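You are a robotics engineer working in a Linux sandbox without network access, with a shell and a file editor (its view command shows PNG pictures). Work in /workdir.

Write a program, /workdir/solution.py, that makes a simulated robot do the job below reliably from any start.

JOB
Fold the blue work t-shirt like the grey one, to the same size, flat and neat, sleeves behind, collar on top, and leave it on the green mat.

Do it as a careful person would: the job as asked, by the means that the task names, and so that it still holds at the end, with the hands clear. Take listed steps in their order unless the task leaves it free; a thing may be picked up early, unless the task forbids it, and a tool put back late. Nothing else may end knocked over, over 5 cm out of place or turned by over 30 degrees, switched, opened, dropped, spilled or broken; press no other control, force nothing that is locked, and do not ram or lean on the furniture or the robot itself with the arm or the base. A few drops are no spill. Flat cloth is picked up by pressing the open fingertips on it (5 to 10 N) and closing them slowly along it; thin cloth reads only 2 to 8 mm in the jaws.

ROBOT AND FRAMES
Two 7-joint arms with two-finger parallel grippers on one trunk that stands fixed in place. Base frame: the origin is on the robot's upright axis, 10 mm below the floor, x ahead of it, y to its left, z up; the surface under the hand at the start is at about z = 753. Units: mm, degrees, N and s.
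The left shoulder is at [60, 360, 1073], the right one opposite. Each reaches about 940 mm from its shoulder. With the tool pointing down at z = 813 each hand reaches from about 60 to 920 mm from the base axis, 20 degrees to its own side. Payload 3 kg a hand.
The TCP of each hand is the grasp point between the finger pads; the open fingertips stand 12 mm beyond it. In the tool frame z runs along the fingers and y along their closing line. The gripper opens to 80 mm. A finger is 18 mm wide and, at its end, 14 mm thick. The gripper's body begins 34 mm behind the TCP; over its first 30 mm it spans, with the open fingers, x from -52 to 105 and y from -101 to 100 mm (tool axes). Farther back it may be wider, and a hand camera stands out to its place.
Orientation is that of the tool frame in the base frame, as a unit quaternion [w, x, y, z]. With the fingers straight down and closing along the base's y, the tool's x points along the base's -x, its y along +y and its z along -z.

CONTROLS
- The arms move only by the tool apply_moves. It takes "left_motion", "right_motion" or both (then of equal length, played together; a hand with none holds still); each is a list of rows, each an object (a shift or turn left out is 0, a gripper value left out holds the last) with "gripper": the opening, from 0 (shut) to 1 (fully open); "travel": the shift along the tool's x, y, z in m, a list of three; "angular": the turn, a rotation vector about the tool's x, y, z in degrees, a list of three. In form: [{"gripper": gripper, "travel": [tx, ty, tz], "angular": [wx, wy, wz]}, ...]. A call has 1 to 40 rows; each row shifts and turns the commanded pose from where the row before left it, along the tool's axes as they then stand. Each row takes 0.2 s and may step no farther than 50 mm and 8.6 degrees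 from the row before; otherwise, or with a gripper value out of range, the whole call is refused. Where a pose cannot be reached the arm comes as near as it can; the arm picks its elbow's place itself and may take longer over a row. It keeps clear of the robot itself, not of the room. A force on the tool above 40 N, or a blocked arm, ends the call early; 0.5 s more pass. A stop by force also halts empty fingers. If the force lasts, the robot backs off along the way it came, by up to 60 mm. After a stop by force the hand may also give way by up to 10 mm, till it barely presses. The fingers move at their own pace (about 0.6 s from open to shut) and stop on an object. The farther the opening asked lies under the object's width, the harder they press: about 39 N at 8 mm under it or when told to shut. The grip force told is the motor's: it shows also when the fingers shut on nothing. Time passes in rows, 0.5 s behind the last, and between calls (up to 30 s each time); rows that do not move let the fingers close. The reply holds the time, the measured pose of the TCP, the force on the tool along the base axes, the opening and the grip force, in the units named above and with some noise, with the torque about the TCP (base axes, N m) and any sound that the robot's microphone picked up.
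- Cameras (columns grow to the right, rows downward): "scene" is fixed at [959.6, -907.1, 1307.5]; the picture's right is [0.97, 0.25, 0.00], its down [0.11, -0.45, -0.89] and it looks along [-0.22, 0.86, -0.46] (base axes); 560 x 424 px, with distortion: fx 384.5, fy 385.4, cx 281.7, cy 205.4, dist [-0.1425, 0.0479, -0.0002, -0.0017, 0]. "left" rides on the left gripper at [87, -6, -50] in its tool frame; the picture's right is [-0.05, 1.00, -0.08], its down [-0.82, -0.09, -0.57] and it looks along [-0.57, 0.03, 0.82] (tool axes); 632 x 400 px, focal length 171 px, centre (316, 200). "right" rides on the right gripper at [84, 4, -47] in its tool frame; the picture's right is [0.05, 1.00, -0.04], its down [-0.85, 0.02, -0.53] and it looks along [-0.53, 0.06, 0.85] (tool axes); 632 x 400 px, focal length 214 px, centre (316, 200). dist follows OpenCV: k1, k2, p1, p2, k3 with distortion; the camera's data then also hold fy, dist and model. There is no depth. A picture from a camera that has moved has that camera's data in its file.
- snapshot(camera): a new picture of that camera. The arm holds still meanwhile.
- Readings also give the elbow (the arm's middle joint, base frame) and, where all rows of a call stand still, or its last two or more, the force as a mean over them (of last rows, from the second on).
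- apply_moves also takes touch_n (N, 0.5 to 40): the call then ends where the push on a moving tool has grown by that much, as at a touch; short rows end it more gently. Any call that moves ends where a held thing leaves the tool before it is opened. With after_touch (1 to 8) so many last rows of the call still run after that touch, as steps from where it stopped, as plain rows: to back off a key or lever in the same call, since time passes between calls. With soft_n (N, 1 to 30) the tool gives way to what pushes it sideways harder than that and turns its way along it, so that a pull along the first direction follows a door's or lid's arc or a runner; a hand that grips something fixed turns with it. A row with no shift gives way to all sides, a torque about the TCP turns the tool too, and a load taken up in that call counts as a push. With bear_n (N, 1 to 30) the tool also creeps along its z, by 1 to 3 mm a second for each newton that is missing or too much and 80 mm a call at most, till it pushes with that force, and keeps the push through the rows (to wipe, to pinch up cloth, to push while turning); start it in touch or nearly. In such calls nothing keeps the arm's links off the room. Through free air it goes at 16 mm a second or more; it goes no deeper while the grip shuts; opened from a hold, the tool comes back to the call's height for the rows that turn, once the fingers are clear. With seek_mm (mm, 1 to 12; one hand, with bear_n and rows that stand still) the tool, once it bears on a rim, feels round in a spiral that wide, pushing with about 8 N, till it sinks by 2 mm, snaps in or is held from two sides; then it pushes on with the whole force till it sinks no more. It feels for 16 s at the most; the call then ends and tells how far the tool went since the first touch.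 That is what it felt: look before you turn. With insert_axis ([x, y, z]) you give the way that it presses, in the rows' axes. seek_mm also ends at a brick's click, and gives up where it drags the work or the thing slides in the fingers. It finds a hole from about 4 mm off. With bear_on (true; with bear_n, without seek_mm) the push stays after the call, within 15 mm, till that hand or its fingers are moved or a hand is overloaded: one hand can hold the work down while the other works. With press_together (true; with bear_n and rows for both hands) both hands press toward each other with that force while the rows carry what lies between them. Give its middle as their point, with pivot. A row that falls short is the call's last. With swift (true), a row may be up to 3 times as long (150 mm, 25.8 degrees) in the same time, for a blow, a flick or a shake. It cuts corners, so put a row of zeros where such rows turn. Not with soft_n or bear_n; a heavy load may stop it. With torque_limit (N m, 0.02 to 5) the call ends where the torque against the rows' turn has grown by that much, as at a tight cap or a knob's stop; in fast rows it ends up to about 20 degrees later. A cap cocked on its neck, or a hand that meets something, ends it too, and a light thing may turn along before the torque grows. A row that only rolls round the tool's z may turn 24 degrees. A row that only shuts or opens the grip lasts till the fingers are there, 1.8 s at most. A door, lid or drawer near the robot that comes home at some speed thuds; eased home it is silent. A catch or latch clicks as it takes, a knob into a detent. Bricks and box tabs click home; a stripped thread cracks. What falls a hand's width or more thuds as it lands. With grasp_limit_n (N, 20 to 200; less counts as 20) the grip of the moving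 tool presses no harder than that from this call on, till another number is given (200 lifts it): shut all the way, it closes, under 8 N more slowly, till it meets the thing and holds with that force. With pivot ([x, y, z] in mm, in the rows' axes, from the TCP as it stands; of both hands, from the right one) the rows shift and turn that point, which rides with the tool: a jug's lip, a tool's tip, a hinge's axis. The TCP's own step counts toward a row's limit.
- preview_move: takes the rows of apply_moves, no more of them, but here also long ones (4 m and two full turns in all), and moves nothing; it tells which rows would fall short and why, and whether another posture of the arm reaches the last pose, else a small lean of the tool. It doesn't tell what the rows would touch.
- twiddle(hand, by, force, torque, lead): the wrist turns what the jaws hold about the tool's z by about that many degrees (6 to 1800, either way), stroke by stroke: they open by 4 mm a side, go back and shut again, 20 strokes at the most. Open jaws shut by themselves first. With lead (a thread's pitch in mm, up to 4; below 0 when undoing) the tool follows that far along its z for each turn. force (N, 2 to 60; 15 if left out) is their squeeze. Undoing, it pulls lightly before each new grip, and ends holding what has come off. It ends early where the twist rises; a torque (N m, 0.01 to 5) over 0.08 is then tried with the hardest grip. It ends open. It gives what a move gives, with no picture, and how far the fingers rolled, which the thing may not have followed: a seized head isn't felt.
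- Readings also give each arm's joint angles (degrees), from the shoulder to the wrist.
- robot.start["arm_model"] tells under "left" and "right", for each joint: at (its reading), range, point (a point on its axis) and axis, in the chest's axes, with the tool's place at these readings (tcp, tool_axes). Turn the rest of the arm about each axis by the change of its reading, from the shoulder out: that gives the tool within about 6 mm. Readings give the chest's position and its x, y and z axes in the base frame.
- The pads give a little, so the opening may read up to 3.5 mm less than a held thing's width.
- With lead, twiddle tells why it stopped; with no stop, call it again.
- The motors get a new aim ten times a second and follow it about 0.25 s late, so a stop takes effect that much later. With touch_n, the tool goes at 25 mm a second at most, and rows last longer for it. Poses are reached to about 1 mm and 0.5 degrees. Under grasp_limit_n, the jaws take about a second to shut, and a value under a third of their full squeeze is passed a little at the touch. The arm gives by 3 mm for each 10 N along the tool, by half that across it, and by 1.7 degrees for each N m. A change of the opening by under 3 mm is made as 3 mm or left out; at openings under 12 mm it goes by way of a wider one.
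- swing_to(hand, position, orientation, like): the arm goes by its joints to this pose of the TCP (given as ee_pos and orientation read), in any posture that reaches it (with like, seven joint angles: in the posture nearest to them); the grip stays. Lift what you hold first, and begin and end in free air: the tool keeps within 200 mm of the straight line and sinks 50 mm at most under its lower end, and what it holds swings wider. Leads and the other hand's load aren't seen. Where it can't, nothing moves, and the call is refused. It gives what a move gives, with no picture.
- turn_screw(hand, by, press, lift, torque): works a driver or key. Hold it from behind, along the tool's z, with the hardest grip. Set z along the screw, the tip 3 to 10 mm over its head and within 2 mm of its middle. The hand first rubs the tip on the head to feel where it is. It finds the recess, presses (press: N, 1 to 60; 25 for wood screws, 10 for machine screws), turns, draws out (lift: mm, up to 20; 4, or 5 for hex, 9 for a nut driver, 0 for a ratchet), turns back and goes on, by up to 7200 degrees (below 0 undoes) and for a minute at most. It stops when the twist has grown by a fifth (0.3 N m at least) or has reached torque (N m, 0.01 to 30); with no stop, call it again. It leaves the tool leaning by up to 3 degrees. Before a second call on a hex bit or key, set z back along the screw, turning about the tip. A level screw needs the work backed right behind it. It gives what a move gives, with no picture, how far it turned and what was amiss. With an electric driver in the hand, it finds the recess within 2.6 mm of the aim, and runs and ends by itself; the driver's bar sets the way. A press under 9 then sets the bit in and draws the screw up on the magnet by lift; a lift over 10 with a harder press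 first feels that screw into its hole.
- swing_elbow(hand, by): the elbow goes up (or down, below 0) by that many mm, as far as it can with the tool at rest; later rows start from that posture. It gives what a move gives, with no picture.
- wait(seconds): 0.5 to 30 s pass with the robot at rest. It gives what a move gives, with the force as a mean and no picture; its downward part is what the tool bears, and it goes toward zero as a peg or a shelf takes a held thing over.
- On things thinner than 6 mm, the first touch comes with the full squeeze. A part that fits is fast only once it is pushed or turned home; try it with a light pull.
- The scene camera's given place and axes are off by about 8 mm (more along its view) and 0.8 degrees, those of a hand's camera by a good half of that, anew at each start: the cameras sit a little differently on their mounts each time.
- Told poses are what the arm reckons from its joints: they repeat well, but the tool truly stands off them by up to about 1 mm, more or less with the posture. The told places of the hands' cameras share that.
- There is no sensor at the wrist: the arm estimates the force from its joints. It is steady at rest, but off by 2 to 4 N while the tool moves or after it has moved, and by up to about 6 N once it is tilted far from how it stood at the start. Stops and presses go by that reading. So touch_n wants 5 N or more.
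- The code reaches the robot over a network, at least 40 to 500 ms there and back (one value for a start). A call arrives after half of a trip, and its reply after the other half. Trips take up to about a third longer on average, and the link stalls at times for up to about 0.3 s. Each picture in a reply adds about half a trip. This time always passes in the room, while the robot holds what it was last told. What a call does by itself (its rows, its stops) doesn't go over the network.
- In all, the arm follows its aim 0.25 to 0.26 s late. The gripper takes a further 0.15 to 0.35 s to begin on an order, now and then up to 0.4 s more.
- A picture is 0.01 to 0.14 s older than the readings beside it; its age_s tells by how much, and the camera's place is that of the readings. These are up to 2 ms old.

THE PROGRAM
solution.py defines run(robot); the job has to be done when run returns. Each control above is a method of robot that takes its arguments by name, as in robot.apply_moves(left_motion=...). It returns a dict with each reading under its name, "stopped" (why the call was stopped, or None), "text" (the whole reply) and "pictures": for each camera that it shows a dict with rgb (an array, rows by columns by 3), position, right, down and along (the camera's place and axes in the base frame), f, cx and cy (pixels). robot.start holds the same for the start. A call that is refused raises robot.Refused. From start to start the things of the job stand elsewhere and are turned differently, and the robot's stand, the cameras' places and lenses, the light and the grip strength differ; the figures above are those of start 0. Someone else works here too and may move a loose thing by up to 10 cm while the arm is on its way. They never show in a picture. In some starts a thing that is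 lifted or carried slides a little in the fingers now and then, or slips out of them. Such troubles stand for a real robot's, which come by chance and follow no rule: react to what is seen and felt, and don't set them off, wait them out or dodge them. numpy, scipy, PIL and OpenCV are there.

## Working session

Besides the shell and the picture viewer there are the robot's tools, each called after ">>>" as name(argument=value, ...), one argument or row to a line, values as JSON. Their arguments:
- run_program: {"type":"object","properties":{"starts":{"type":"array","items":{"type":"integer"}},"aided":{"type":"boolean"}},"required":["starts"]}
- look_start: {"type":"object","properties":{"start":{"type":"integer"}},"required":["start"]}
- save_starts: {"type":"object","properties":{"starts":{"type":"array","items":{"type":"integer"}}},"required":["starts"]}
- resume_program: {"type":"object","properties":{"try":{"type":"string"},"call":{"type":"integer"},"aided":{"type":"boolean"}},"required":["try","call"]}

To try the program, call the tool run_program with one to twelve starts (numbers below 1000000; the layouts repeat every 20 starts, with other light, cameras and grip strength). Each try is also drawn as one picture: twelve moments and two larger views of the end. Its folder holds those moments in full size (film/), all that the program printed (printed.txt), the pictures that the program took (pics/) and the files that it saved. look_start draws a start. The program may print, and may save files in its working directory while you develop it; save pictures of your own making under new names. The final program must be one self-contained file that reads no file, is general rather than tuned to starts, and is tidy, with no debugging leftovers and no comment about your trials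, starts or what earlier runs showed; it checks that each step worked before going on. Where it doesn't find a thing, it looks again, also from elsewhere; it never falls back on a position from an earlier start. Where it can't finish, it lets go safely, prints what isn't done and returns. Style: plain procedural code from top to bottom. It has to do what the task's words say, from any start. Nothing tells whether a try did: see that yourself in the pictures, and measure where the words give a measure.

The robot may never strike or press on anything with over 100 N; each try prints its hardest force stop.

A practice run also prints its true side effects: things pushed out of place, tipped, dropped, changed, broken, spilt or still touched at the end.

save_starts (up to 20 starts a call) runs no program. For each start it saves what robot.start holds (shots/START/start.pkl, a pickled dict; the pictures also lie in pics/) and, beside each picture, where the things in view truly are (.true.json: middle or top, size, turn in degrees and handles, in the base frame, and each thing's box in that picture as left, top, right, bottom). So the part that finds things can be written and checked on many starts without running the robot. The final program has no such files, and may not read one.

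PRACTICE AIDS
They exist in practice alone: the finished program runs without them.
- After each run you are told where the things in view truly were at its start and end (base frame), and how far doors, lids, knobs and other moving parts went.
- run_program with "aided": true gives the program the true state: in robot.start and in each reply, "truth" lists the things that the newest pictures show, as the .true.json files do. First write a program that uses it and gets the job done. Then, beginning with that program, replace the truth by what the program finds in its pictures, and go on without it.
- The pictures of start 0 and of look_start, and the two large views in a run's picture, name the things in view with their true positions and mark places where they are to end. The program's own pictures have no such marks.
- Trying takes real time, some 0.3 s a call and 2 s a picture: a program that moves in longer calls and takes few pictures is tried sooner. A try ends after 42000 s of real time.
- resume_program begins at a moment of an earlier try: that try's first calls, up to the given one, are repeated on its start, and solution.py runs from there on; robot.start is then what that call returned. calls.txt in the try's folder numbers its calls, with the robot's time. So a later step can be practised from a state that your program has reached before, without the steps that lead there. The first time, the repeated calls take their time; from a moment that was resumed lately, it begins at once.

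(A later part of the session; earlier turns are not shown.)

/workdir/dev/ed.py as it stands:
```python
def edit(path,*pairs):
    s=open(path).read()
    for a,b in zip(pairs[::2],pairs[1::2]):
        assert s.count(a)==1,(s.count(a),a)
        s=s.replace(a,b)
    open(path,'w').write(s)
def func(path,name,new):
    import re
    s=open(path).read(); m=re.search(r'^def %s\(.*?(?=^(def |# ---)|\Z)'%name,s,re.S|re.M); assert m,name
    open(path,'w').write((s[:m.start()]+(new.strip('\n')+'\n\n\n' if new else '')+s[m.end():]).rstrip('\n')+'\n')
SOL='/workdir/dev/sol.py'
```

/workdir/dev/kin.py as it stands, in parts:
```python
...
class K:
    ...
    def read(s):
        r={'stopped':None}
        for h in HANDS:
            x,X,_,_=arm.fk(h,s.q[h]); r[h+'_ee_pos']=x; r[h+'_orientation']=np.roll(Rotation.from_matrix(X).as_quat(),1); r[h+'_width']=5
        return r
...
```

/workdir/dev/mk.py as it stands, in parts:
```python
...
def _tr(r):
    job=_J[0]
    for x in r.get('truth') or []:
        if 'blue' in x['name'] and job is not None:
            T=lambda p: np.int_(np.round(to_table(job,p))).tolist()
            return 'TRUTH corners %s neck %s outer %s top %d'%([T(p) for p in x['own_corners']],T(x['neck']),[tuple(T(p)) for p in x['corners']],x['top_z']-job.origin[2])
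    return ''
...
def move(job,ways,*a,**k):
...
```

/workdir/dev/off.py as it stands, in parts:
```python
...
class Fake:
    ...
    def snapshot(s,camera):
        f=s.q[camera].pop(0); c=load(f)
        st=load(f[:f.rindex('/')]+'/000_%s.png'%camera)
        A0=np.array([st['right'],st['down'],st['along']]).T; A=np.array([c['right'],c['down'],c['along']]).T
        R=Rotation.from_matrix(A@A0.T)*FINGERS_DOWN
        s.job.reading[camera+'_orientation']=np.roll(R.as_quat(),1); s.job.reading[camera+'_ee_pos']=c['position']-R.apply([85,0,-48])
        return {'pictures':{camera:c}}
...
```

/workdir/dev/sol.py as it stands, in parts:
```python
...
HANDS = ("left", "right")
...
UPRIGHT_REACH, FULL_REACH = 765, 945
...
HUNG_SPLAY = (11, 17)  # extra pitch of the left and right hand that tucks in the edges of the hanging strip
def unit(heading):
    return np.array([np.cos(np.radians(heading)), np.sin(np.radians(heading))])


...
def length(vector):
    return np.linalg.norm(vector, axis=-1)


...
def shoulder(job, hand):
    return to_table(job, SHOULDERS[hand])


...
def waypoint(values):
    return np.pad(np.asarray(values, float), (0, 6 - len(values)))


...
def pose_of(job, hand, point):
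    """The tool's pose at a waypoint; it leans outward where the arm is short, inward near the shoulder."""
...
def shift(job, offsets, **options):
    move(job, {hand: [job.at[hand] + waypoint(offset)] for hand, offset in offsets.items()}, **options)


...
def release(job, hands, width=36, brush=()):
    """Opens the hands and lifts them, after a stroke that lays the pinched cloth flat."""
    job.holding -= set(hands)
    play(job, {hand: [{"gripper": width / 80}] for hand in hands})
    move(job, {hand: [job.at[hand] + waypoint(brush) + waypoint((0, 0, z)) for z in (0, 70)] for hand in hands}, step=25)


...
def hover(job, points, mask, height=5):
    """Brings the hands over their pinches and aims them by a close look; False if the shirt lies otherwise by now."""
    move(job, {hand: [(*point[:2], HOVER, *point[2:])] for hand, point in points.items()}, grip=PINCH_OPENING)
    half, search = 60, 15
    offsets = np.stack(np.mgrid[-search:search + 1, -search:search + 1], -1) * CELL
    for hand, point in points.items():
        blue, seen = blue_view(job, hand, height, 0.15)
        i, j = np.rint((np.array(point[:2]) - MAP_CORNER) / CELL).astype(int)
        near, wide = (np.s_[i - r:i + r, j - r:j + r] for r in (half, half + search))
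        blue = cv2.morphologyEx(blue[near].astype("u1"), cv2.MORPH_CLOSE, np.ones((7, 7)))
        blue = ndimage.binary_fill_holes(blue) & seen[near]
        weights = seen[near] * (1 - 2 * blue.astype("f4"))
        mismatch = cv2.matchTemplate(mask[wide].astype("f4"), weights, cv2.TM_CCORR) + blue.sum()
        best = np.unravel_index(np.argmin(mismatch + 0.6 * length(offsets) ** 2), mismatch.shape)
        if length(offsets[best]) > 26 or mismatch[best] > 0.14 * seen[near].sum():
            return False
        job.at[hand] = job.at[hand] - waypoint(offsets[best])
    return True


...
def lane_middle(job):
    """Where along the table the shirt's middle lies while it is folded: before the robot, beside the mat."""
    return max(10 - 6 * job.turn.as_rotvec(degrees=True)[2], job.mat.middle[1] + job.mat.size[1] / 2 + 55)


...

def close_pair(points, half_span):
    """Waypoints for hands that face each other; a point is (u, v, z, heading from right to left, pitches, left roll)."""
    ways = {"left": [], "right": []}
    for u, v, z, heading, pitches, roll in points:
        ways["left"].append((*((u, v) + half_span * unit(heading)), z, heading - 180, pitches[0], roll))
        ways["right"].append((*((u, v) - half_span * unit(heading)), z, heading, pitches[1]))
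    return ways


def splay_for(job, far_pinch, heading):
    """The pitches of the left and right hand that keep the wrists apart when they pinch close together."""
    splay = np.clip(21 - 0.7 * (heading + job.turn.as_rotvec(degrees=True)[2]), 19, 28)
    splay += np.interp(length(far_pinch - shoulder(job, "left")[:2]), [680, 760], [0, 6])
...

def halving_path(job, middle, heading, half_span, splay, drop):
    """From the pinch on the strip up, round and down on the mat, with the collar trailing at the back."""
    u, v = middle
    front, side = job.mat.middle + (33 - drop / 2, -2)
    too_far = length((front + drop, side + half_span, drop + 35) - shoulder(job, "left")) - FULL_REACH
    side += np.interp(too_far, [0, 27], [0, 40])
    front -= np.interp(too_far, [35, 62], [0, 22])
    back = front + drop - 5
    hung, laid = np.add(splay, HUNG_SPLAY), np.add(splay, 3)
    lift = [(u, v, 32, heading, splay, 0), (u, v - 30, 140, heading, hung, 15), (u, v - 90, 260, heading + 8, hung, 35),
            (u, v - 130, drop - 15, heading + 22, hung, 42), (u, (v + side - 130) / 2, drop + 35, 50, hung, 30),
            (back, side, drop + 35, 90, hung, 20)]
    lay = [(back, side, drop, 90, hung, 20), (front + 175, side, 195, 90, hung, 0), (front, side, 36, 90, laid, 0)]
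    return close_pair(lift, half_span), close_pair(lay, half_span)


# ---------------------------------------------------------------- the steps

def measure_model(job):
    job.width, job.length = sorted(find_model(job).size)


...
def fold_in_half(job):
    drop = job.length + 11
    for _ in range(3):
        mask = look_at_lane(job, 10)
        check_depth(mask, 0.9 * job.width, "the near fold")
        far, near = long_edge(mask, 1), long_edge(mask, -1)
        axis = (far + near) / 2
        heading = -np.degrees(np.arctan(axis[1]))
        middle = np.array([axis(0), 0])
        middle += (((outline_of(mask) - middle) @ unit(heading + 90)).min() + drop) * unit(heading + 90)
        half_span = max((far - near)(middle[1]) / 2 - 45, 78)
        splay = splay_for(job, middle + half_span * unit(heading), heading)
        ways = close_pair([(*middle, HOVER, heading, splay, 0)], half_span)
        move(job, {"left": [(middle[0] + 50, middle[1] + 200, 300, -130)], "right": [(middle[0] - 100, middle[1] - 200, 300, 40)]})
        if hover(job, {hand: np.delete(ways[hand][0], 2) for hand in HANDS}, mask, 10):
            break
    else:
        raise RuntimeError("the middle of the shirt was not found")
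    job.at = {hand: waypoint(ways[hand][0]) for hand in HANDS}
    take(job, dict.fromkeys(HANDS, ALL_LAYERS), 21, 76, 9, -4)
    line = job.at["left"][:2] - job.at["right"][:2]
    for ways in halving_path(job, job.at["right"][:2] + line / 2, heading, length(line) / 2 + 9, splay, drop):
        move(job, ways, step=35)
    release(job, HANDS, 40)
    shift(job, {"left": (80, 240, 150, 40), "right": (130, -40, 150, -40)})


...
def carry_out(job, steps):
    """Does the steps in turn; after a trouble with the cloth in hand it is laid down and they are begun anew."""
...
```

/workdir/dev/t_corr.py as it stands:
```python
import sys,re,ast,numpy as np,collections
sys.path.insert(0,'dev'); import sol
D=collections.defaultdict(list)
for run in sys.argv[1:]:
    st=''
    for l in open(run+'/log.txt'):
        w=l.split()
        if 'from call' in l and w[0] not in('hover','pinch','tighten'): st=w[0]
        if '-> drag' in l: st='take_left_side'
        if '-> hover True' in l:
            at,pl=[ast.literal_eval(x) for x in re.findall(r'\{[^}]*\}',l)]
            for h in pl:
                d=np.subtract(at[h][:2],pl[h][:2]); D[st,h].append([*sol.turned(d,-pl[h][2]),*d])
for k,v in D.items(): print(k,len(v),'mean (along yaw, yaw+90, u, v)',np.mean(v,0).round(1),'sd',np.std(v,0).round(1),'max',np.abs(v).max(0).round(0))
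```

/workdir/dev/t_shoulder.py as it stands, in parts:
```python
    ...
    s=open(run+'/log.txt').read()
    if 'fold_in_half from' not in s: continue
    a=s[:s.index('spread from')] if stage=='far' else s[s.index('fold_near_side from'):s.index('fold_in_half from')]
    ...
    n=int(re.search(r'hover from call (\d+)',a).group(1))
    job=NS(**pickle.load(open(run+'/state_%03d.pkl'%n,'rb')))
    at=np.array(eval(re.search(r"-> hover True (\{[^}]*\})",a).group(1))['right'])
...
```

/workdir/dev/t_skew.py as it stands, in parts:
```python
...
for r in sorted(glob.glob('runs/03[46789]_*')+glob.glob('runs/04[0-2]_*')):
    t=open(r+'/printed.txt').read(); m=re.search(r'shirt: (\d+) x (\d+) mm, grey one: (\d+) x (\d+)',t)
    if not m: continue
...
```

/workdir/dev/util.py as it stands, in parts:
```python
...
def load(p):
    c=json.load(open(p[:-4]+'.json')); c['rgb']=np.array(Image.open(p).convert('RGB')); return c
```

View /workdir/pics/t.png

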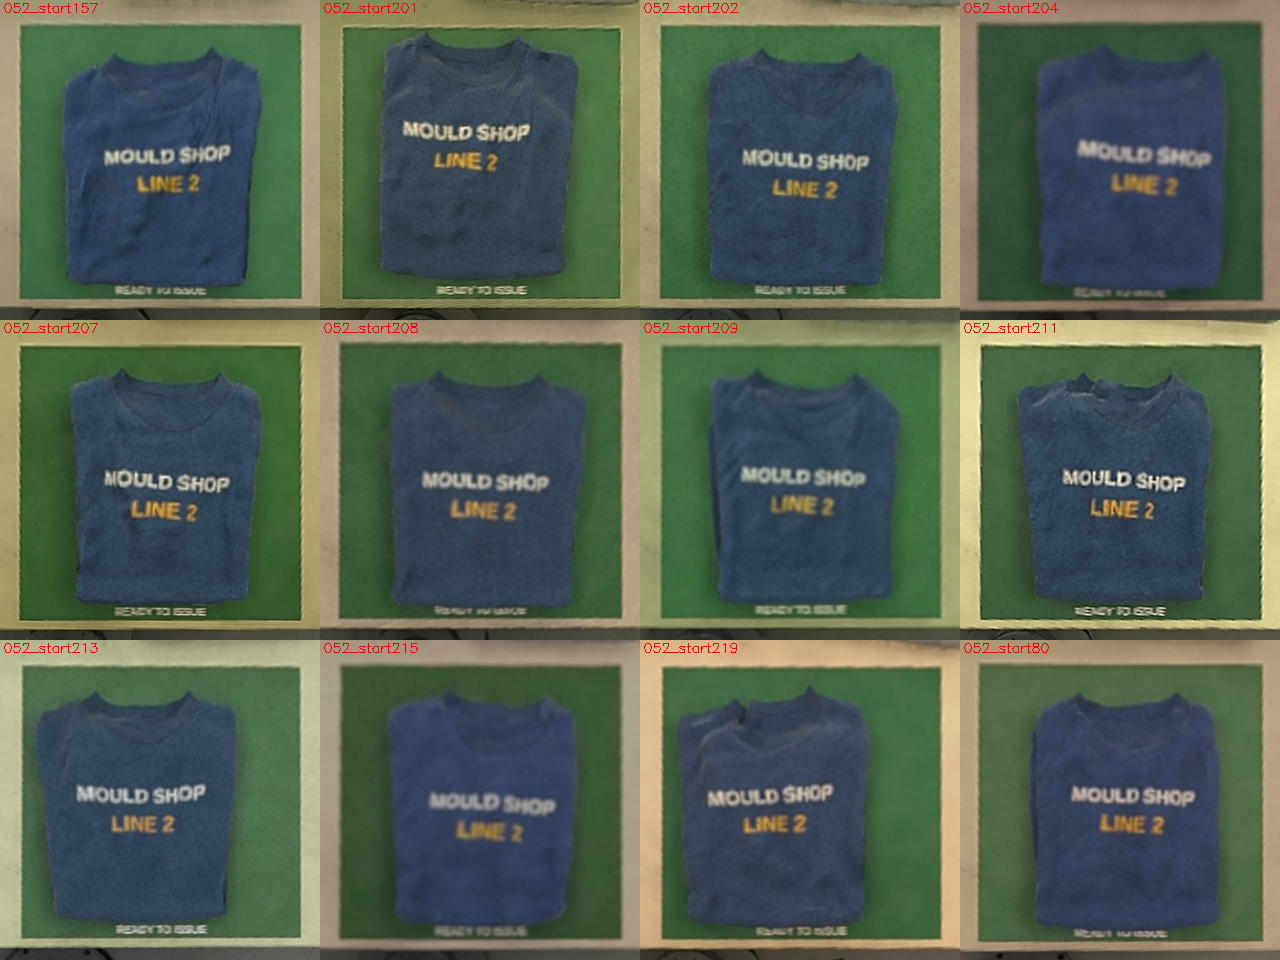

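View /workdir/pics/t2.png

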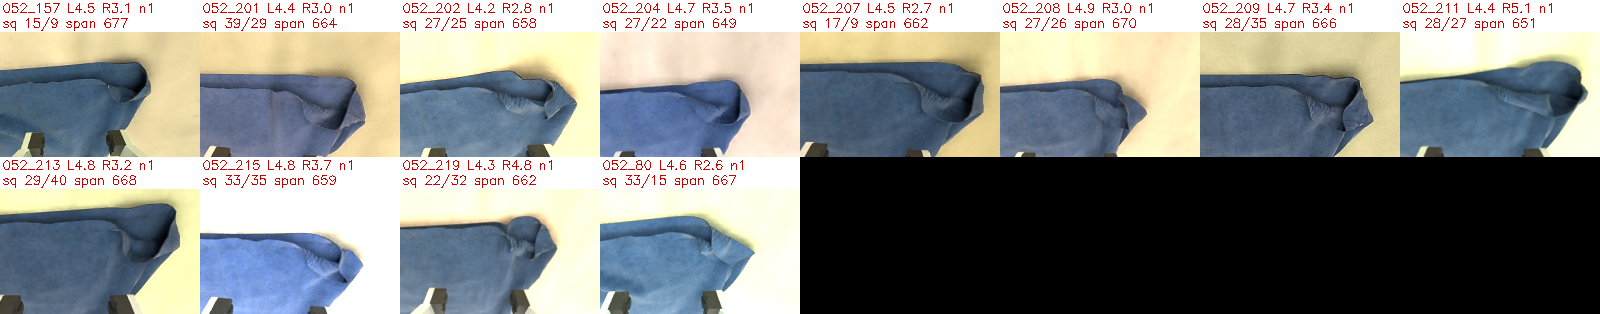

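```bash
cd /workdir && cat > dev/col2.py <<'EOF'
import sys, glob, json, cv2, numpy as np
rows=[]
for run in sys.argv[1:]:
    ps=sorted(glob.glob(run+'/pics/*_right.png'))
    ps=ps[:-7][-6:-1]
    t=[cv2.resize(cv2.imread(p)[20:320,156:476],(320,300)) for p in ps]
    r=np.clip(np.hstack(t)*1.4,0,255).astype('u1'); cv2.putText(r,run[5:],(3,14),0,0.5,(0,0,255),1); rows.append(r)
cv2.imwrite('pics/t.png',np.vstack(rows))
EOF
python3 dev/col2.py runs/052_start211 runs/052_start219 runs/052_start201 runs/052_start208; python3 dev/t_corr.py runs/052*; grep -h -B3 -A3 "out of reach" runs/052_start219/log.txt | cut -c1-330; grep -n -A12 "^fold_near_side" runs/052_start207/log.txt | grep -v snap| cut -c1-200
```

```text
('drag', 'left') 1 mean (along yaw, yaw+90, u, v) [0.1 4.5 2.  4. ] sd [0. 0. 0. 0.] max [0. 4. 2. 4.]
('take_left_side', 'left') 12 mean (along yaw, yaw+90, u, v) [-5.4  4.   0.3  6.7] sd [3.7 3.3 3.6 3.5] max [12.  9.  6. 12.]
('take_left_side', 'right') 12 mean (along yaw, yaw+90, u, v) [-11.5  -6.8  13.3  -0.2] sd [5.2 5.1 5.8 4.4] max [19. 14. 20. 10.]
('fold_far_side', 'left') 12 mean (along yaw, yaw+90, u, v) [-3.7  4.7  4.8  3.5] sd [1.7 1.5 1.5 1.7] max [6. 8. 8. 6.]
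('fold_near_side', 'left') 12 mean (along yaw, yaw+90, u, v) [-3.5  0.2  0.2  3.5] sd [2.  2.3 2.2 2. ] max [8. 4. 4. 8.]
('fold_near_side', 'right') 12 mean (along yaw, yaw+90, u, v) [ 1.7 -0.2  0.2  1.7] sd [2.1 1.9 1.9 2.1] max [6. 4. 4. 6.]
('fold_in_half', 'left') 12 mean (along yaw, yaw+90, u, v) [-6.6  1.3  6.7 -1. ] sd [3.5 2.  3.6 1.7] max [12.  5. 12.  4.]
('fold_in_half', 'right') 12 mean (along yaw, yaw+90, u, v) [-5.2 -0.7 -5.2 -0.8] sd [6.1 1.7 6.2 1.5] max [14.  5. 14.  4.]
('drag', 'right') 11 mean (along yaw, yaw+90, u, v) [-2.9 -2.3 -0.2 -1.6] sd [2.7 5.9 3.6 6.4] max [ 7. 16.  6. 16.]
  88 t=158.1 l[382, 89, 17] F[-1, 0, 10] w7.7/20 j15,68,29,63,-26,63,-148 r[229, 89, 19] F[-1, 0, 9] w8.5/21 j31,38,4,119,-72,20,113
  89 t=159.7 l[382, 90, 18] F[0, -1, 2] w7.5/20 j15,68,29,63,-26,63,-148 r[226, 88, 20] F[0, 0, 1] w8.5/21 j31,37,4,120,-72,20,113
 -> pinch None  
  90 t=166.5 l[419, -249, 394] F[1, -8, 2] w7.2/19 j47,72,15,27,-8,11,-60 r[426, -428, 396] F[0, 7, -1] w7.7/19 j89,-81,-74,96,-41,90,-66 left hand out of reach, approached as far as the arm can: row 30 (row 30: the arm is stretched; short by 10.0 mm and 3.0 degrees)
  91 t=167.3 l[419, -249, 393] F[1, -9, 1] w7.2/19 j48,73,14,27,-8,11,-60 r[427, -428, 380] F[0, 8, 1] w7.7/20 j89,-81,-75,97,-42,89,-66 left hand out of reach, approached as far as the arm can: row 1 (row 1: the arm is stretched; short by 16.0 mm and 3.0 degrees)
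  92 t=168.1 l[419, -250, 388] F[1, -9, -2] w7.2/19 j48,70,11,31,-2,9,-62 r[427, -430, 362] F[-1, 10, 2] w7.7/19 j88,-83,-76,99,-43,87,-67 left hand out of reach, approached as far as the arm can: row 1 (row 1: the arm is stretched; short by 28.0 mm and 3.0 degrees)
  93 t=172.5 l[74, -256, 39] F[1, -2, 2] w7.2/19 j63,51,7,92,2,27,-35 r[69, -431, 36] F[2, 3, 2] w7.7/19 j40,-72,-114,155,-65,70,-77
  94 t=173.7 l[73, -254, 38] F[0, 1, 1] w40.0/0 j63,51,7,92,2,28,-35 r[68, -430, 37] F[0, 0, 0] w39.5/0 j39,-72,-114,155,-65,70,-77
  95 t=175.1 l[70, -254, 106] F[0, 1, 0] w40.0/0 j63,43,8,95,2,32,-35 r[70, -429, 106] F[0, 0, -1] w39.6/0 j32,-71,-100,159,-55,76,-77
87:fold_near_side from call 57
88-  58 t=114.6 l[260, 127, 489] F[1, 0, 0] w36.1/0 j115,47,-117,104,26,100,-91 r[261, -232, 489] F[1, -1, 0] w35.6/0 j18,-8,8,103,-13,90,-69
89-  59 t=120.3 SWING l[260, 127, 490] F[0, 0, 0] w36.1/0 j-1,-12,26,106,-7,93,-60 r[261, -233, 489] F[0, 0, -1] w35.6/0 j18,-8,8,103,-13,90,-69
92- look v -368.0 322.0 134+324 0+456 122+320 128+322 128+328
93-hover from call 61
94-  62 t=124.2 l[215, 292, 100] F[1, 0, 0] w60.0/0 j-5,-1,9,161,-1,19,-79 r[232, -324, 102] F[0, -1, -1] w59.6/0 j11,9,-1,146,-0,25,-85
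97- -> hover True {'left': [220.0, 298.0, 100.0, -89.0, 0.0, 0.0], 'right': [234.0, -322.0, 100.0, 91.0, 0.0, 0.0]} {'left': [216.0, 290.0, -89.0], 'right': [234.0, -322.0, 91.0]}
98-pinch from call 64
99-  65 t=125.8 l[219, 298, 18] F[1, -1, 1] w60.0/0 j-2,18,2,158,-10,4,-74 r[234, -322, 21] F[-1, -1, 1] w59.6/0 j10,23,0,143,0,14,-86
```

View /workdir/pics/t.png

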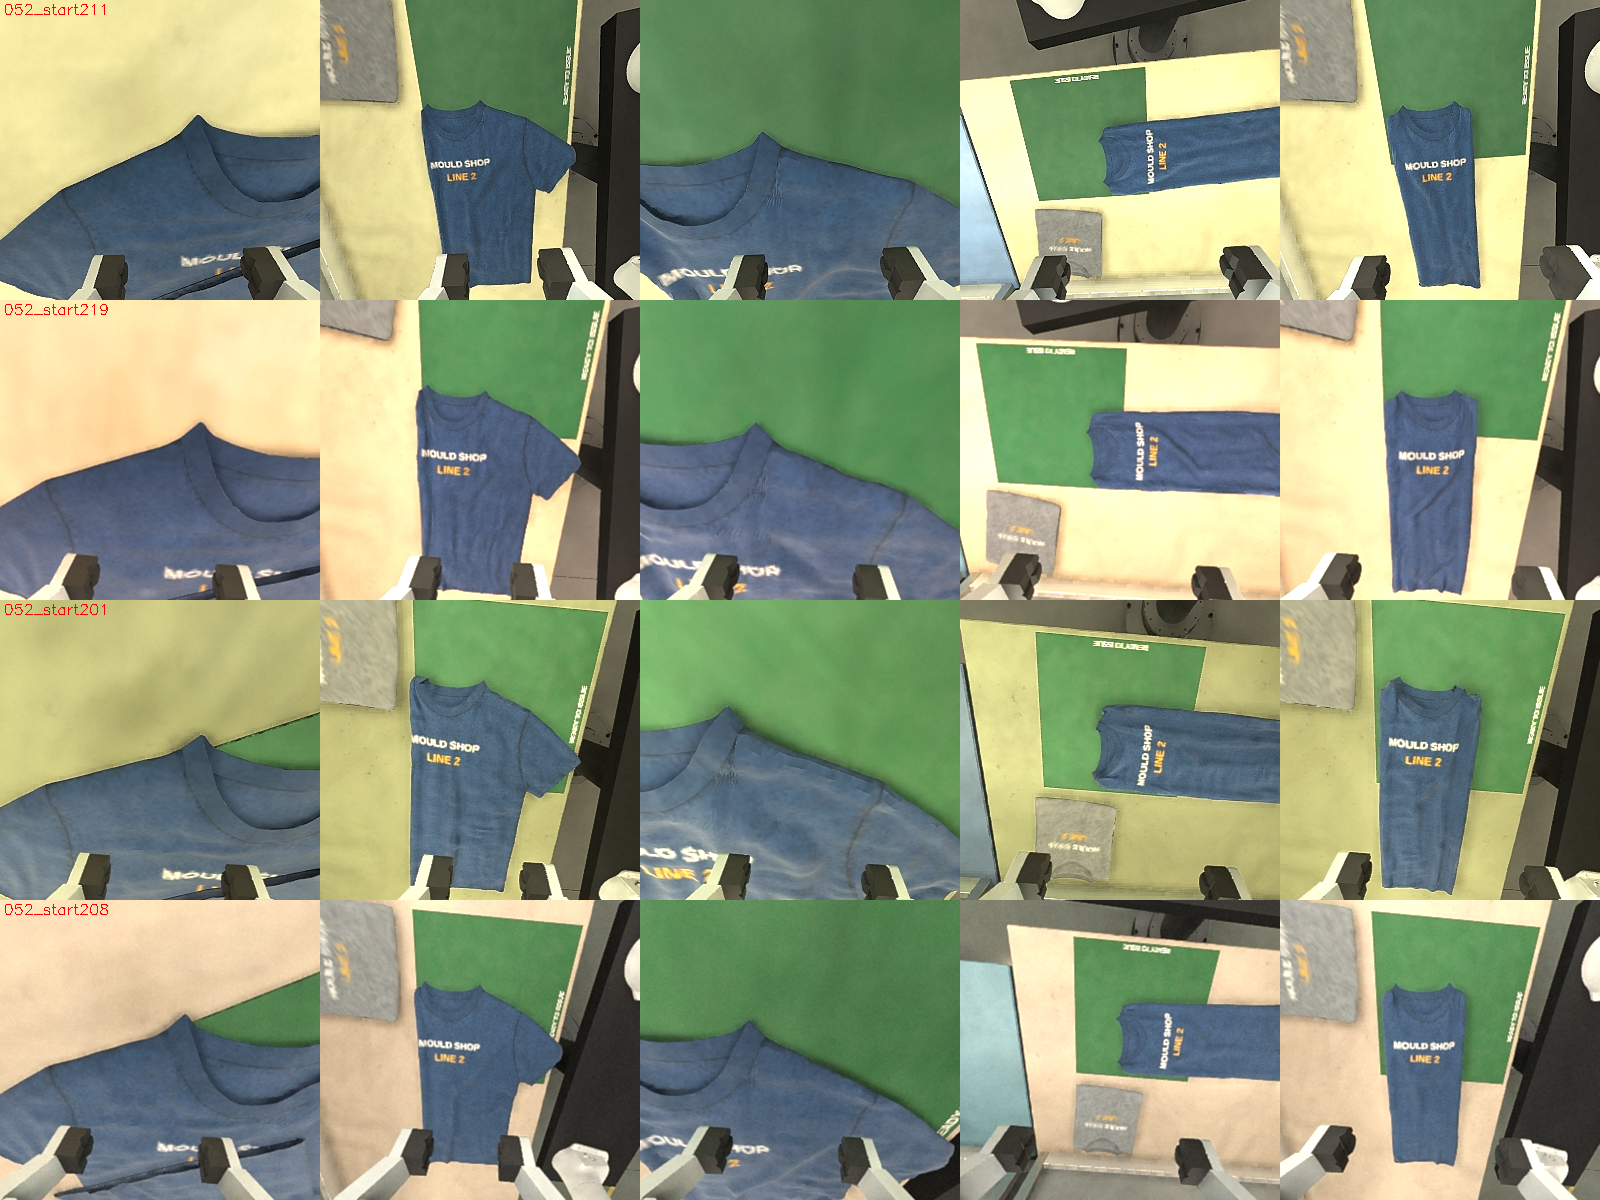

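```bash
cd /workdir/dev && cat > /tmp/e.py <<'EOF'
from ed import *
edit(SOL,
"half, search = 60, 15","half, search = 60, 20",
"length(offsets[best]) > 26","length(offsets[best]) > 36",
"drop = job.length + 11","drop = job.length + 17",
"(33 - drop / 2, -2)","(36 - drop / 2, -2)",
"    job.at = {hand: waypoint(ways[hand][0]) for hand in HANDS}\n",
"    correction = np.mean([job.at[hand] - waypoint(ways[hand][0]) for hand in HANDS], axis=0)\n    job.at = {hand: waypoint(ways[hand][0]) + correction for hand in HANDS}\n")
EOF
PYTHONPATH=. python3 /tmp/e.py; cd ..; cat > /tmp/l.py <<'EOF'
import sys,re,glob,pickle,numpy as np
sys.path.insert(0,'dev'); from sol import *
for run in sys.argv[1:]:
    s=open(run+'/log.txt').read()
    if 'fold_in_half from' not in s: continue
    a=s[s.index('fold_in_half from'):]
    n=int(re.search(r'pinch from call (\d+)',a).group(1)); job=SimpleNamespace(**pickle.load(open(run+'/state_%03d.pkl'%n,'rb')))
    L,R=job.at['left'],job.at['right']; line=L[:2]-R[:2]
    lift,lay=halving_path(job,R[:2]+line/2,R[3],length(line)/2+9,(L[4],R[4]),job.length+17)
    o=[]
    for h in HANDS:
        for p in (lift[h][-1],lay[h][0],lay[h][1],lay[h][2]):
            z=pose_of(job,h,waypoint(p))[1].apply([0,0,1]); o.append('%d/%d'%(np.degrees(np.arcsin(abs(z[1]))),np.degrees(np.arctan2(z[0],-z[2]))))
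        o.append('|')
    print(run[5:],n,'splay %d %d'%(L[4],R[4]),*o,'reach %d'%length(np.array(lift['left'][-1][:3])-shoulder(job,'left')),re.findall(r'\d+',open(run+'/printed.txt').read()))
EOF
python3 /tmp/l.py runs/052*; cat dev/body_half.txt
```

```text
052_start157 88 splay 8 11 18/20 18/20 19/0 11/0 | 28/11 28/8 28/0 14/0 | reach 783 ['294', '352', '284', '351', '33']
052_start201 85 splay 11 16 28/31 26/27 22/0 14/0 | 33/0 33/0 33/0 18/-8 | reach 874 ['290', '363', '285', '352', '35']
052_start202 86 splay 8 11 21/22 19/20 19/0 11/0 | 28/0 28/0 28/0 14/-3 | reach 849 ['281', '350', '284', '350', '34']
052_start204 87 splay 8 11 18/20 18/20 19/0 11/0 | 28/0 28/0 28/0 11/-15 | reach 816 ['280', '364', '291', '365', '40']
052_start207 84 splay 8 11 20/22 18/20 19/0 11/0 | 28/0 28/0 28/0 14/-3 | reach 844 ['281', '349', '283', '351', '36']
052_start208 87 splay 8 11 18/20 18/20 19/0 11/0 | 28/0 28/0 28/0 10/-12 | reach 771 ['290', '348', '286', '354', '36']
052_start209 87 splay 8 11 31/38 29/35 19/0 11/0 | 27/3 27/0 28/0 14/0 | reach 894 ['282', '342', '285', '349', '36']
052_start211 84 splay 10 15 41/64 41/61 21/0 13/0 | 32/0 32/0 32/0 20/-8 | reach 941 ['287', '339', '285', '351', '44']
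052_start213 85 splay 2 25 35/66 34/63 13/0 5/0 | 42/0 42/0 42/0 28/0 | reach 941 ['298', '340', '279', '345', '42']
052_start215 89 splay 8 11 18/20 18/20 19/0 11/0 | 28/0 28/0 28/0 14/0 | reach 755 ['278', '348', '284', '348', '42']
052_start219 85 splay 9 22 40/64 40/61 19/0 12/0 | 39/0 39/0 39/0 33/-19 | reach 954 ['283', '353', '283', '351', '41']
052_start80 84 splay 8 12 28/34 26/30 19/0 11/0 | 27/21 28/18 29/0 15/0 | reach 881 ['280', '348', '286', '354', '36']
job.holding=set(HANDS)
for h in HANDS: job.at[h][2]=22
heading=job.at['right'][3]; splay=(job.at['left'][4],job.at['right'][4]); drop=job.length+11
line=job.at['left'][:2]-job.at['right'][:2]
def wid():
    job.robot.snapshot(camera='left'); r=job.robot.snapshot(camera='right'); print(_tr(r).split('neck')[-1])
mid=job.at['right'][:2]+line/2
lift,lay=halving_path(job,mid,heading,length(line)/2+9,splay,drop)
move(job,lift,step=35); move(job,{h:lay[h][:2] for h in HANDS},step=35); wid()
for sp,ds in (((24,30),9),((24,30),-15),((11,17),-8),((35,38),-25)):
    globals()['HUNG_SPLAY']=sp
    l2,y2=halving_path(job,mid,heading,length(line)/2+ds,splay,drop)
    move(job,{h:[y2[h][0],l2[h][-1],y2[h][0],y2[h][1]] for h in HANDS},step=35); print(sp,ds,end=' '); wid()
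    move(job,{h:lay[h][2:] for h in HANDS},step=35); wid()
    if ds!=-25: move(job,{h:lay[h][1:2] for h in HANDS},step=35)
release(job,HANDS,40); shift(job,{"left":(80,240,150,40),"right":(130,-40,150,-40)})
move(job, {"left": [(250, lane_middle(job) + 350, 400)]}); carry_out(job,(pat_flat,check_result))
globals()['_INJ']=('x',)
```

```bash
cd /workdir && cat > /tmp/l2.py <<'EOF'
import sys,re,glob,pickle,numpy as np
sys.path.insert(0,'dev'); from sol import *
np.set_printoptions(precision=2,suppress=True)
for run,n in (('runs/052_start219',85),('runs/052_start211',84),('runs/052_start213',85),('runs/052_start209',87),('runs/052_start208',87)):
    job=SimpleNamespace(**pickle.load(open(run+'/state_%03d.pkl'%n,'rb')))
    L,R=job.at['left'],job.at['right']; line=L[:2]-R[:2]
    lift,lay=halving_path(job,R[:2]+line/2,R[3],length(line)/2+9,(L[4],R[4]),job.length+17)
    p=waypoint(lay['left'][0]); print(run,p,shoulder(job,'left'),job.mat.middle,job.mat.size)
    for dy in (0,-20,20):
        r=pose_of(job,'left',p+waypoint((0,0,0,dy)))[1]; print('  ',dy,*r.as_matrix().T)
EOF
python3 /tmp/l2.py; for s in 211 213 219; do sed -n '/^fold_in_half/,/^pat_flat/p' runs/052_start$s/log.txt | grep -B1 -A2 "> pinch" | cut -c1-170; done
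```

```text
runs/052_start219 [ 428.66 -254.28  368.29  -90.     20.     20.  ] [-295.82  364.83  341.5 ] [ 224. -380.] [418. 430.]
   0 [ 0.37  0.72 -0.58] [0.64 0.26 0.73] [ 0.67 -0.64 -0.36]
   -20 [ 0.66  0.65 -0.38] [0.49 0.02 0.87] [ 0.57 -0.76 -0.3 ]
   20 [ 0.1   0.66 -0.75] [0.62 0.55 0.56] [ 0.78 -0.52 -0.35]
runs/052_start211 [ 441.14 -250.65  368.28  -90.     21.     20.  ] [-268.79  364.23  338.4 ] [ 226. -345.] [426. 436.]
   0 [ 0.38  0.71 -0.59] [0.64 0.26 0.72] [ 0.66 -0.66 -0.36]
   -20 [ 0.67  0.63 -0.39] [0.49 0.02 0.87] [ 0.56 -0.78 -0.29]
   20 [ 0.11  0.65 -0.75] [0.62 0.54 0.56] [ 0.77 -0.53 -0.35]
runs/052_start213 [ 436.08 -249.08  362.15  -90.     13.     20.  ] [-280.  360.  339.] [ 224. -366.] [422. 434.]
   0 [ 0.32  0.77 -0.55] [0.6  0.29 0.75] [ 0.74 -0.57 -0.36]
   -20 [ 0.58  0.74 -0.34] [0.49 0.01 0.87] [ 0.65 -0.67 -0.35]
   20 [ 0.07  0.66 -0.75] [0.56 0.59 0.57] [ 0.82 -0.46 -0.33]
runs/052_start209 [ 439.05 -270.    366.11  -90.     19.     20.  ] [-200.61  350.6   326.2 ] [ 225. -355.] [420. 432.]
   0 [ 0.2   0.86 -0.47] [0.84 0.09 0.53] [ 0.5  -0.5  -0.71]
   -20 [ 0.51  0.77 -0.38] [ 0.77 -0.21  0.61] [ 0.39 -0.61 -0.69]
   20 [-0.12  0.83 -0.55] [0.79 0.41 0.46] [ 0.61 -0.38 -0.7 ]
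runs/052_start208 [ 443.3  -116.85  370.59  -90.     19.     20.  ] [-161.12  358.02  335.1 ] [ 227. -204.] [424. 434.]
   0 [ 0.11  0.95 -0.31] [ 0.94 -0.    0.34] [ 0.32 -0.33 -0.89]
   -20 [ 0.43  0.85 -0.31] [ 0.88 -0.32  0.34] [ 0.19 -0.42 -0.89]
   20 [-0.22  0.93 -0.31] [0.88 0.32 0.34] [ 0.42 -0.2  -0.89]
  88 t=161.4 l[375, 64, 19] F[0, 1, 2] w6.5/21 j15,62,21,72,-17,58,-146 r[220, 57, 20] F[1, 0, 1] w8.2/18 j29,38,7,120,-53,17,88
 -> pinch None  
  89 t=168.1 l[434, -259, 397] F[1, -2, 1] w6.5/20 j44,66,10,38,-2,6,-58 r[436, -430, 398] F[0, 4, 0] w7.5/17 j101,-56,-92,87,-24,83,-79
  90 t=172.8 l[78, -260, 38] F[2, -2, 1] w6.1/20 j60,49,7,95,3,25,-35 r[78, -431, 35] F[2, 3, 2] w7.8/17 j62,-49,-116,159,-62,40,-75
  90 t=185.2 l[387, 3, 18] F[3, 3, 3] w8.5/8 j13,68,25,62,-28,57,-142 r[230, 8, 21] F[2, 0, 3] w7.4/28 j47,42,-14,113,-57,8,95
 -> pinch None  
  91 t=191.8 l[428, -256, 391] F[1, -3, 0] w7.9/7 j40,65,-1,39,-14,6,-37 r[431, -430, 388] F[1, 3, 0] w6.8/25 j127,-76,-84,59,-38,95,-76
  92 t=196.5 l[78, -256, 39] F[2, -2, 1] w7.9/5 j49,52,12,88,-11,37,-25 r[79, -430, 36] F[2, 5, 2] w6.8/26 j68,-76,-115,147,-72,52,-72
  89 t=159.7 l[382, 90, 18] F[0, -1, 2] w7.5/20 j15,68,29,63,-26,63,-148 r[226, 88, 20] F[0, 0, 1] w8.5/21 j31,37,4,120,-72,20,113
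 -> pinch None  
  90 t=166.5 l[419, -249, 394] F[1, -8, 2] w7.2/19 j47,72,15,27,-8,11,-60 r[426, -428, 396] F[0, 7, -1] w7.7/19 j89,-81,-74,96,-41,90,-66 left hand out of reach, approach
  91 t=167.3 l[419, -249, 393] F[1, -9, 1] w7.2/19 j48,73,14,27,-8,11,-60 r[427, -428, 380] F[0, 8, 1] w7.7/20 j89,-81,-75,97,-42,89,-66 left hand out of reach, approache
```

```bash
cd /workdir && cat > dev/body_far.txt <<'EOF'
job.holding=set(HANDS)
for h in HANDS: job.at[h][2]=22
heading=job.at['right'][3]; splay=(job.at['left'][4],job.at['right'][4]); drop=job.length+11
line=job.at['left'][:2]-job.at['right'][:2]
lift,lay=halving_path(job,job.at['right'][:2]+line/2,heading,length(line)/2+9,splay,drop)
for h,d in (('left',DL),('right',DR)):
    lift[h][-1]=waypoint(lift[h][-1])+waypoint(d); lay[h][0]=waypoint(lay[h][0])+waypoint(d)
move(job,lift,step=35); job.robot.snapshot(camera='scene'); move(job,lay,step=35)
release(job,HANDS,40); shift(job,{"left":(80,240,150,40),"right":(130,-40,150,-40)})
move(job, {"left": [(250, lane_middle(job) + 350, 400)]}); carry_out(job,(check_result,))
print(_tr(job.robot.snapshot(camera='right'))[-6:])
globals()['_INJ']=('x',)
EOF
(echo "DL,DR=(0,0,0,-20),()"; cat dev/body_far.txt) | python3 dev/mk.py runs/052_start211/state_084.pkl
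```

```text
(no output)
```

>>> resume_program(
  try="052_start211",
  call=88,
  aided=true,
)

```text
start 211: the program ran to its end; ended at 184 s after 10 calls; force stops 0; side effects: none; picture: runs/053_start211/film.png
truly, at the start (base frame, mm): green mat top [485.0, -396.0, 737.0], turned -96.0 degrees; blue work t-shirt middle [606.0, 297.0, 738.0], its own corners (two of the hem, then the upper outer ends) [[503.0, 620.0, 736.0], [714.0, 177.0, 742.0], [684.0, -94.0, 735.0], [767.0, 625.0, 735.0]], the middle of its top edge [856.0, 251.0, 736.0], 75% lying open
truly, at the end (base frame, mm): green mat top [485.0, -396.0, 737.0], turned -96.0 degrees; blue work t-shirt middle [470.0, -393.0, 752.0], its own corners (two of the hem, then the upper outer ends) [[606.0, -392.0, 754.0], [608.0, -470.0, 749.0], [547.0, -419.0, 763.0], [573.0, -421.0, 753.0]], the middle of its top edge [629.0, -423.0, 739.0], 26% lying open
folded shirt: 286 x 332 mm, grey one: 285 x 351 mm
top 44
```

```bash
cd /workdir && (echo "DL,DR=(),(0,0,0,0,-20)"; cat dev/body_far.txt) | python3 dev/mk.py runs/052_start211/state_084.pkl
```

```text
(no output)
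```

>>> resume_program(
  try="052_start211",
  call=88,
  aided=true,
)

```text
start 211: the program ran to its end; ended at 186 s after 10 calls; force stops 0; side effects: none; picture: runs/054_start211/film.png
truly, at the start (base frame, mm): green mat top [485.0, -396.0, 737.0], turned -96.0 degrees; blue work t-shirt middle [606.0, 297.0, 738.0], its own corners (two of the hem, then the upper outer ends) [[503.0, 620.0, 736.0], [714.0, 177.0, 742.0], [684.0, -94.0, 735.0], [767.0, 625.0, 735.0]], the middle of its top edge [856.0, 251.0, 736.0], 75% lying open
truly, at the end (base frame, mm): green mat top [485.0, -396.0, 737.0], turned -96.0 degrees; blue work t-shirt middle [474.0, -393.0, 751.0], its own corners (two of the hem, then the upper outer ends) [[616.0, -382.0, 756.0], [626.0, -502.0, 743.0], [537.0, -407.0, 755.0], [572.0, -411.0, 743.0]], the middle of its top edge [633.0, -413.0, 739.0], 26% lying open
folded shirt: 282 x 336 mm, grey one: 285 x 351 mm
top 55
```

```bash
cd /workdir && (echo "DL,DR=(0,0,0,20),()"; cat dev/body_far.txt) | python3 dev/mk.py runs/052_start211/state_084.pkl
```

```text
(no output)
```

>>> resume_program(
  try="052_start211",
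  call=88,
  aided=true,
)

```text
start 211: the program ran to its end; ended at 184 s after 10 calls; force stops 0; side effects: none; picture: runs/055_start211/film.png
truly, at the start (base frame, mm): green mat top [485.0, -396.0, 737.0], turned -96.0 degrees; blue work t-shirt middle [606.0, 297.0, 738.0], its own corners (two of the hem, then the upper outer ends) [[503.0, 620.0, 736.0], [714.0, 177.0, 742.0], [684.0, -94.0, 735.0], [767.0, 625.0, 735.0]], the middle of its top edge [856.0, 251.0, 736.0], 75% lying open
truly, at the end (base frame, mm): green mat top [485.0, -396.0, 737.0], turned -96.0 degrees; blue work t-shirt middle [472.0, -392.0, 752.0], its own corners (two of the hem, then the upper outer ends) [[606.0, -388.0, 754.0], [607.0, -459.0, 744.0], [548.0, -419.0, 756.0], [584.0, -411.0, 751.0]], the middle of its top edge [636.0, -433.0, 749.0], 26% lying open
folded shirt: 280 x 340 mm, grey one: 285 x 351 mm
top 43
```

```bash
cd /workdir && python3 dev/endm.py runs/05[345]*; python3 - <<'EOF'
import cv2,glob,numpy as np
a=cv2.imread('/workdir/pics/t.png')[:,:960]
s=cv2.imread(sorted(glob.glob('/workdir/runs/053*/pics/*scene.png'))[-1])
s=cv2.resize(s,None,fx=542/424,fy=542/424)
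cv2.imwrite('/workdir/pics/t.png',np.hstack([a,s]))
EOF
```

```text
(no output)
```

View /workdir/pics/t.png

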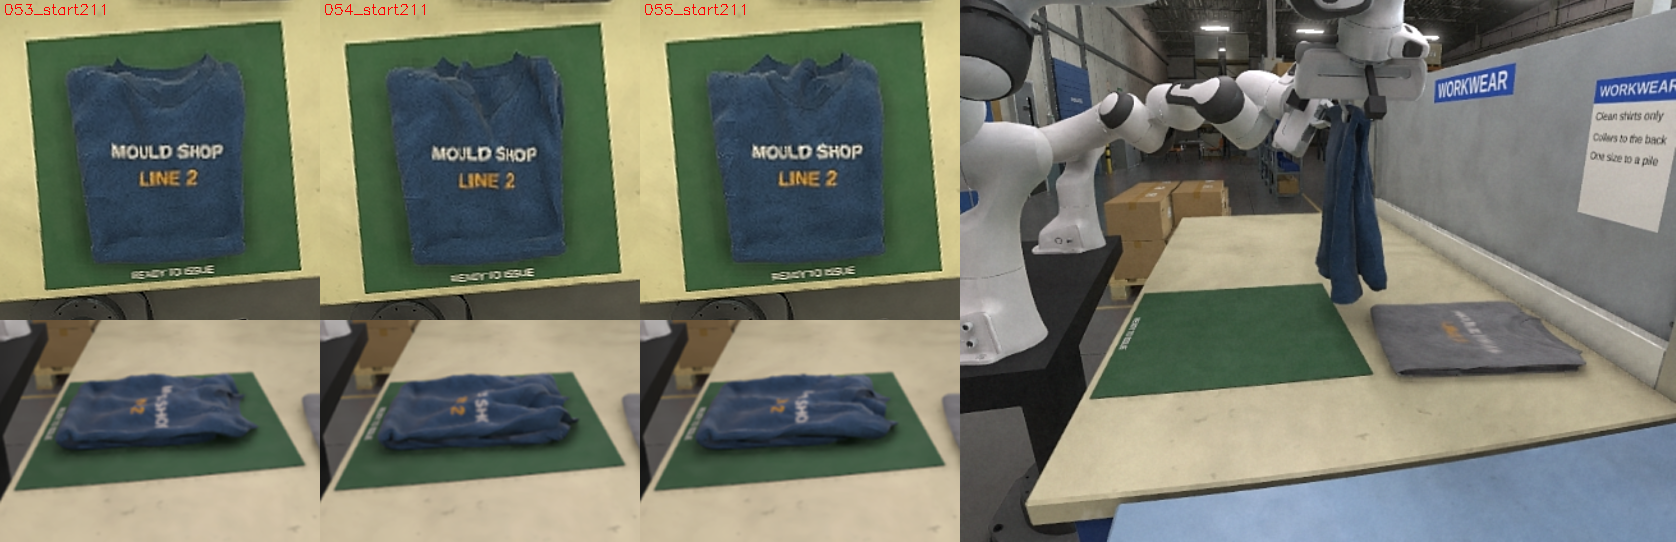

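```bash
cd /workdir/dev && cat > /tmp/e.py <<'EOF'
from ed import *
func(SOL,'close_pair','''
def close_pair(points, half_span):
    """Waypoints for hands that face each other.

    A point is (u, v, z, heading from right to left, both pitches, the left hand's roll, its extra yaw).
    """
    ways = {"left": [], "right": []}
    for u, v, z, heading, pitches, roll, twist in points:
        ways["left"].append((*((u, v) + half_span * unit(heading)), z, heading - 180 + twist, pitches[0], roll))
        ways["right"].append((*((u, v) - half_span * unit(heading)), z, heading, pitches[1]))
    return ways
''')
func(SOL,'halving_path','''
def halving_path(job, middle, heading, half_span, splay, drop):
    """From the pinch on the strip up, round and down on the mat, with the collar trailing at the back.

    For a mat at the end of the left arm's reach the shirt is laid off-centre, and the leaning hand is turned square to it.
    """
    u, v = middle
    front, side = job.mat.middle + (36 - drop / 2, -2)
    too_far = length((front + drop, side + half_span, drop + 35) - shoulder(job, "left")) - FULL_REACH
    side += np.interp(too_far, [-20, 15], [0, 40])
    front -= np.interp(too_far, [35, 62], [0, 22])
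    twist = np.interp(too_far, [-60, 0], [0, -20])
    back = front + drop - 5
    hung, laid = np.add(splay, HUNG_SPLAY), np.add(splay, 3)
    lift = [(u, v, 32, heading, splay, 0, 0), (u, v - 30, 140, heading, hung, 15, 0),
            (u, v - 90, 260, heading + 8, hung, 35, 0), (u, v - 130, drop - 15, heading + 22, hung, 42, 0),
            (u, (v + side - 130) / 2, drop + 35, 50, hung, 30, 0), (back, side, drop + 35, 90, hung, 20, twist)]
    lay = [(back, side, drop, 90, hung, 20, twist), (front + 175, side, 195, 90, hung, 0, 0),
           (front, side, 36, 90, laid, 0, 0)]
    return close_pair(lift, half_span), close_pair(lay, half_span)
''')
edit(SOL,"HOVER, heading, splay, 0)]","HOVER, heading, splay, 0, 0)]")
EOF
PYTHONPATH=. python3 /tmp/e.py; cd ..; sed -i "s/ job.robot.snapshot(camera='scene');//" dev/body_far.txt; (echo "DL,DR=(),()"; cat dev/body_far.txt) | python3 dev/mk.py runs/052_start211/state_084.pkl; python3 /tmp/l.py runs/052_start2{09,11,13,19}
```

```text
052_start209 87 splay 8 11 33/37 31/33 19/0 11/0 | 27/3 27/0 28/0 14/0 | reach 894 ['282', '342', '285', '349', '36']
052_start211 84 splay 10 15 51/65 50/62 21/0 13/0 | 32/0 32/0 32/0 20/-10 | reach 928 ['287', '339', '285', '351', '44']
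052_start213 85 splay 2 25 42/63 42/61 13/0 5/0 | 42/0 42/0 42/0 28/0 | reach 936 ['298', '340', '279', '345', '42']
052_start219 85 splay 9 22 50/65 49/62 19/0 12/0 | 39/0 39/0 39/0 33/-19 | reach 954 ['283', '353', '283', '351', '41']
```

>>> resume_program(
  try="052_start211",
  call=88,
  aided=true,
)

```text
start 211: the program ran to its end; ended at 184 s after 9 calls; force stops 0; side effects: none; picture: runs/056_start211/film.png
truly, at the start (base frame, mm): green mat top [485.0, -396.0, 737.0], turned -96.0 degrees; blue work t-shirt middle [606.0, 297.0, 738.0], its own corners (two of the hem, then the upper outer ends) [[503.0, 620.0, 736.0], [714.0, 177.0, 742.0], [684.0, -94.0, 735.0], [767.0, 625.0, 735.0]], the middle of its top edge [856.0, 251.0, 736.0], 75% lying open
truly, at the end (base frame, mm): green mat top [485.0, -396.0, 737.0], turned -96.0 degrees; blue work t-shirt middle [475.0, -369.0, 752.0], its own corners (two of the hem, then the upper outer ends) [[604.0, -359.0, 754.0], [612.0, -447.0, 743.0], [553.0, -398.0, 766.0], [587.0, -393.0, 757.0]], the middle of its top edge [633.0, -405.0, 739.0], 26% lying open
folded shirt: 290 x 334 mm, grey one: 285 x 351 mm
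top 43
```

```bash
cd /workdir && (echo "DL,DR=(),()"; cat dev/body_far.txt) | python3 dev/mk.py runs/052_start219/state_085.pkl
```

```text
(no output)
```

>>> resume_program(
  try="052_start219",
  call=89,
  aided=true,
)

```text
start 219: the program ran to its end; ended at 183 s after 11 calls; force stops 0; side effects: none; picture: runs/057_start219/film.png
truly, at the start (base frame, mm): green mat top [429.0, -473.0, 734.0], turned -101.0 degrees; blue work t-shirt middle [623.0, 182.0, 735.0], its own corners (two of the hem, then the upper outer ends) [[554.0, 514.0, 733.0], [718.0, 52.0, 739.0], [659.0, -215.0, 732.0], [817.0, 492.0, 732.0]], the middle of its top edge [866.0, 110.0, 733.0], 75% lying open
truly, at the end (base frame, mm): green mat top [429.0, -473.0, 734.0], turned -101.0 degrees; blue work t-shirt middle [413.0, -426.0, 747.0], its own corners (two of the hem, then the upper outer ends) [[570.0, -401.0, 742.0], [525.0, -519.0, 745.0], [503.0, -467.0, 749.0], [483.0, -435.0, 740.0]], the middle of its top edge [591.0, -441.0, 740.0], 28% lying open
folded shirt: 274 x 354 mm, grey one: 283 x 351 mm
top 45
```

```bash
cd /workdir && (echo "DL,DR=(),()"; cat dev/body_far.txt) | python3 dev/mk.py runs/052_start213/state_085.pkl
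```

```text
(no output)
```

>>> resume_program(
  try="052_start213",
  call=90,
  aided=true,
)

```text
start 213: the program ran to its end; ended at 216 s after 10 calls; force stops 0; side effects: none; picture: runs/058_start213/film.png
truly, at the start (base frame, mm): green mat top [574.0, -372.0, 737.0], turned -90.0 degrees; blue work t-shirt middle [634.0, 320.0, 738.0], its own corners (two of the hem, then the upper outer ends) [[473.0, 618.0, 736.0], [762.0, 222.0, 742.0], [782.0, -50.0, 735.0], [731.0, 672.0, 735.0]], the middle of its top edge [888.0, 321.0, 736.0], 75% lying open
truly, at the end (base frame, mm): green mat top [574.0, -372.0, 737.0], turned -90.0 degrees; blue work t-shirt middle [563.0, -323.0, 751.0], its own corners (two of the hem, then the upper outer ends) [[713.0, -263.0, 742.0], [692.0, -386.0, 745.0], [669.0, -314.0, 751.0], [649.0, -317.0, 742.0]], the middle of its top edge [729.0, -327.0, 739.0], 28% lying open
folded shirt: 298 x 340 mm, grey one: 279 x 345 mm
top 44
```

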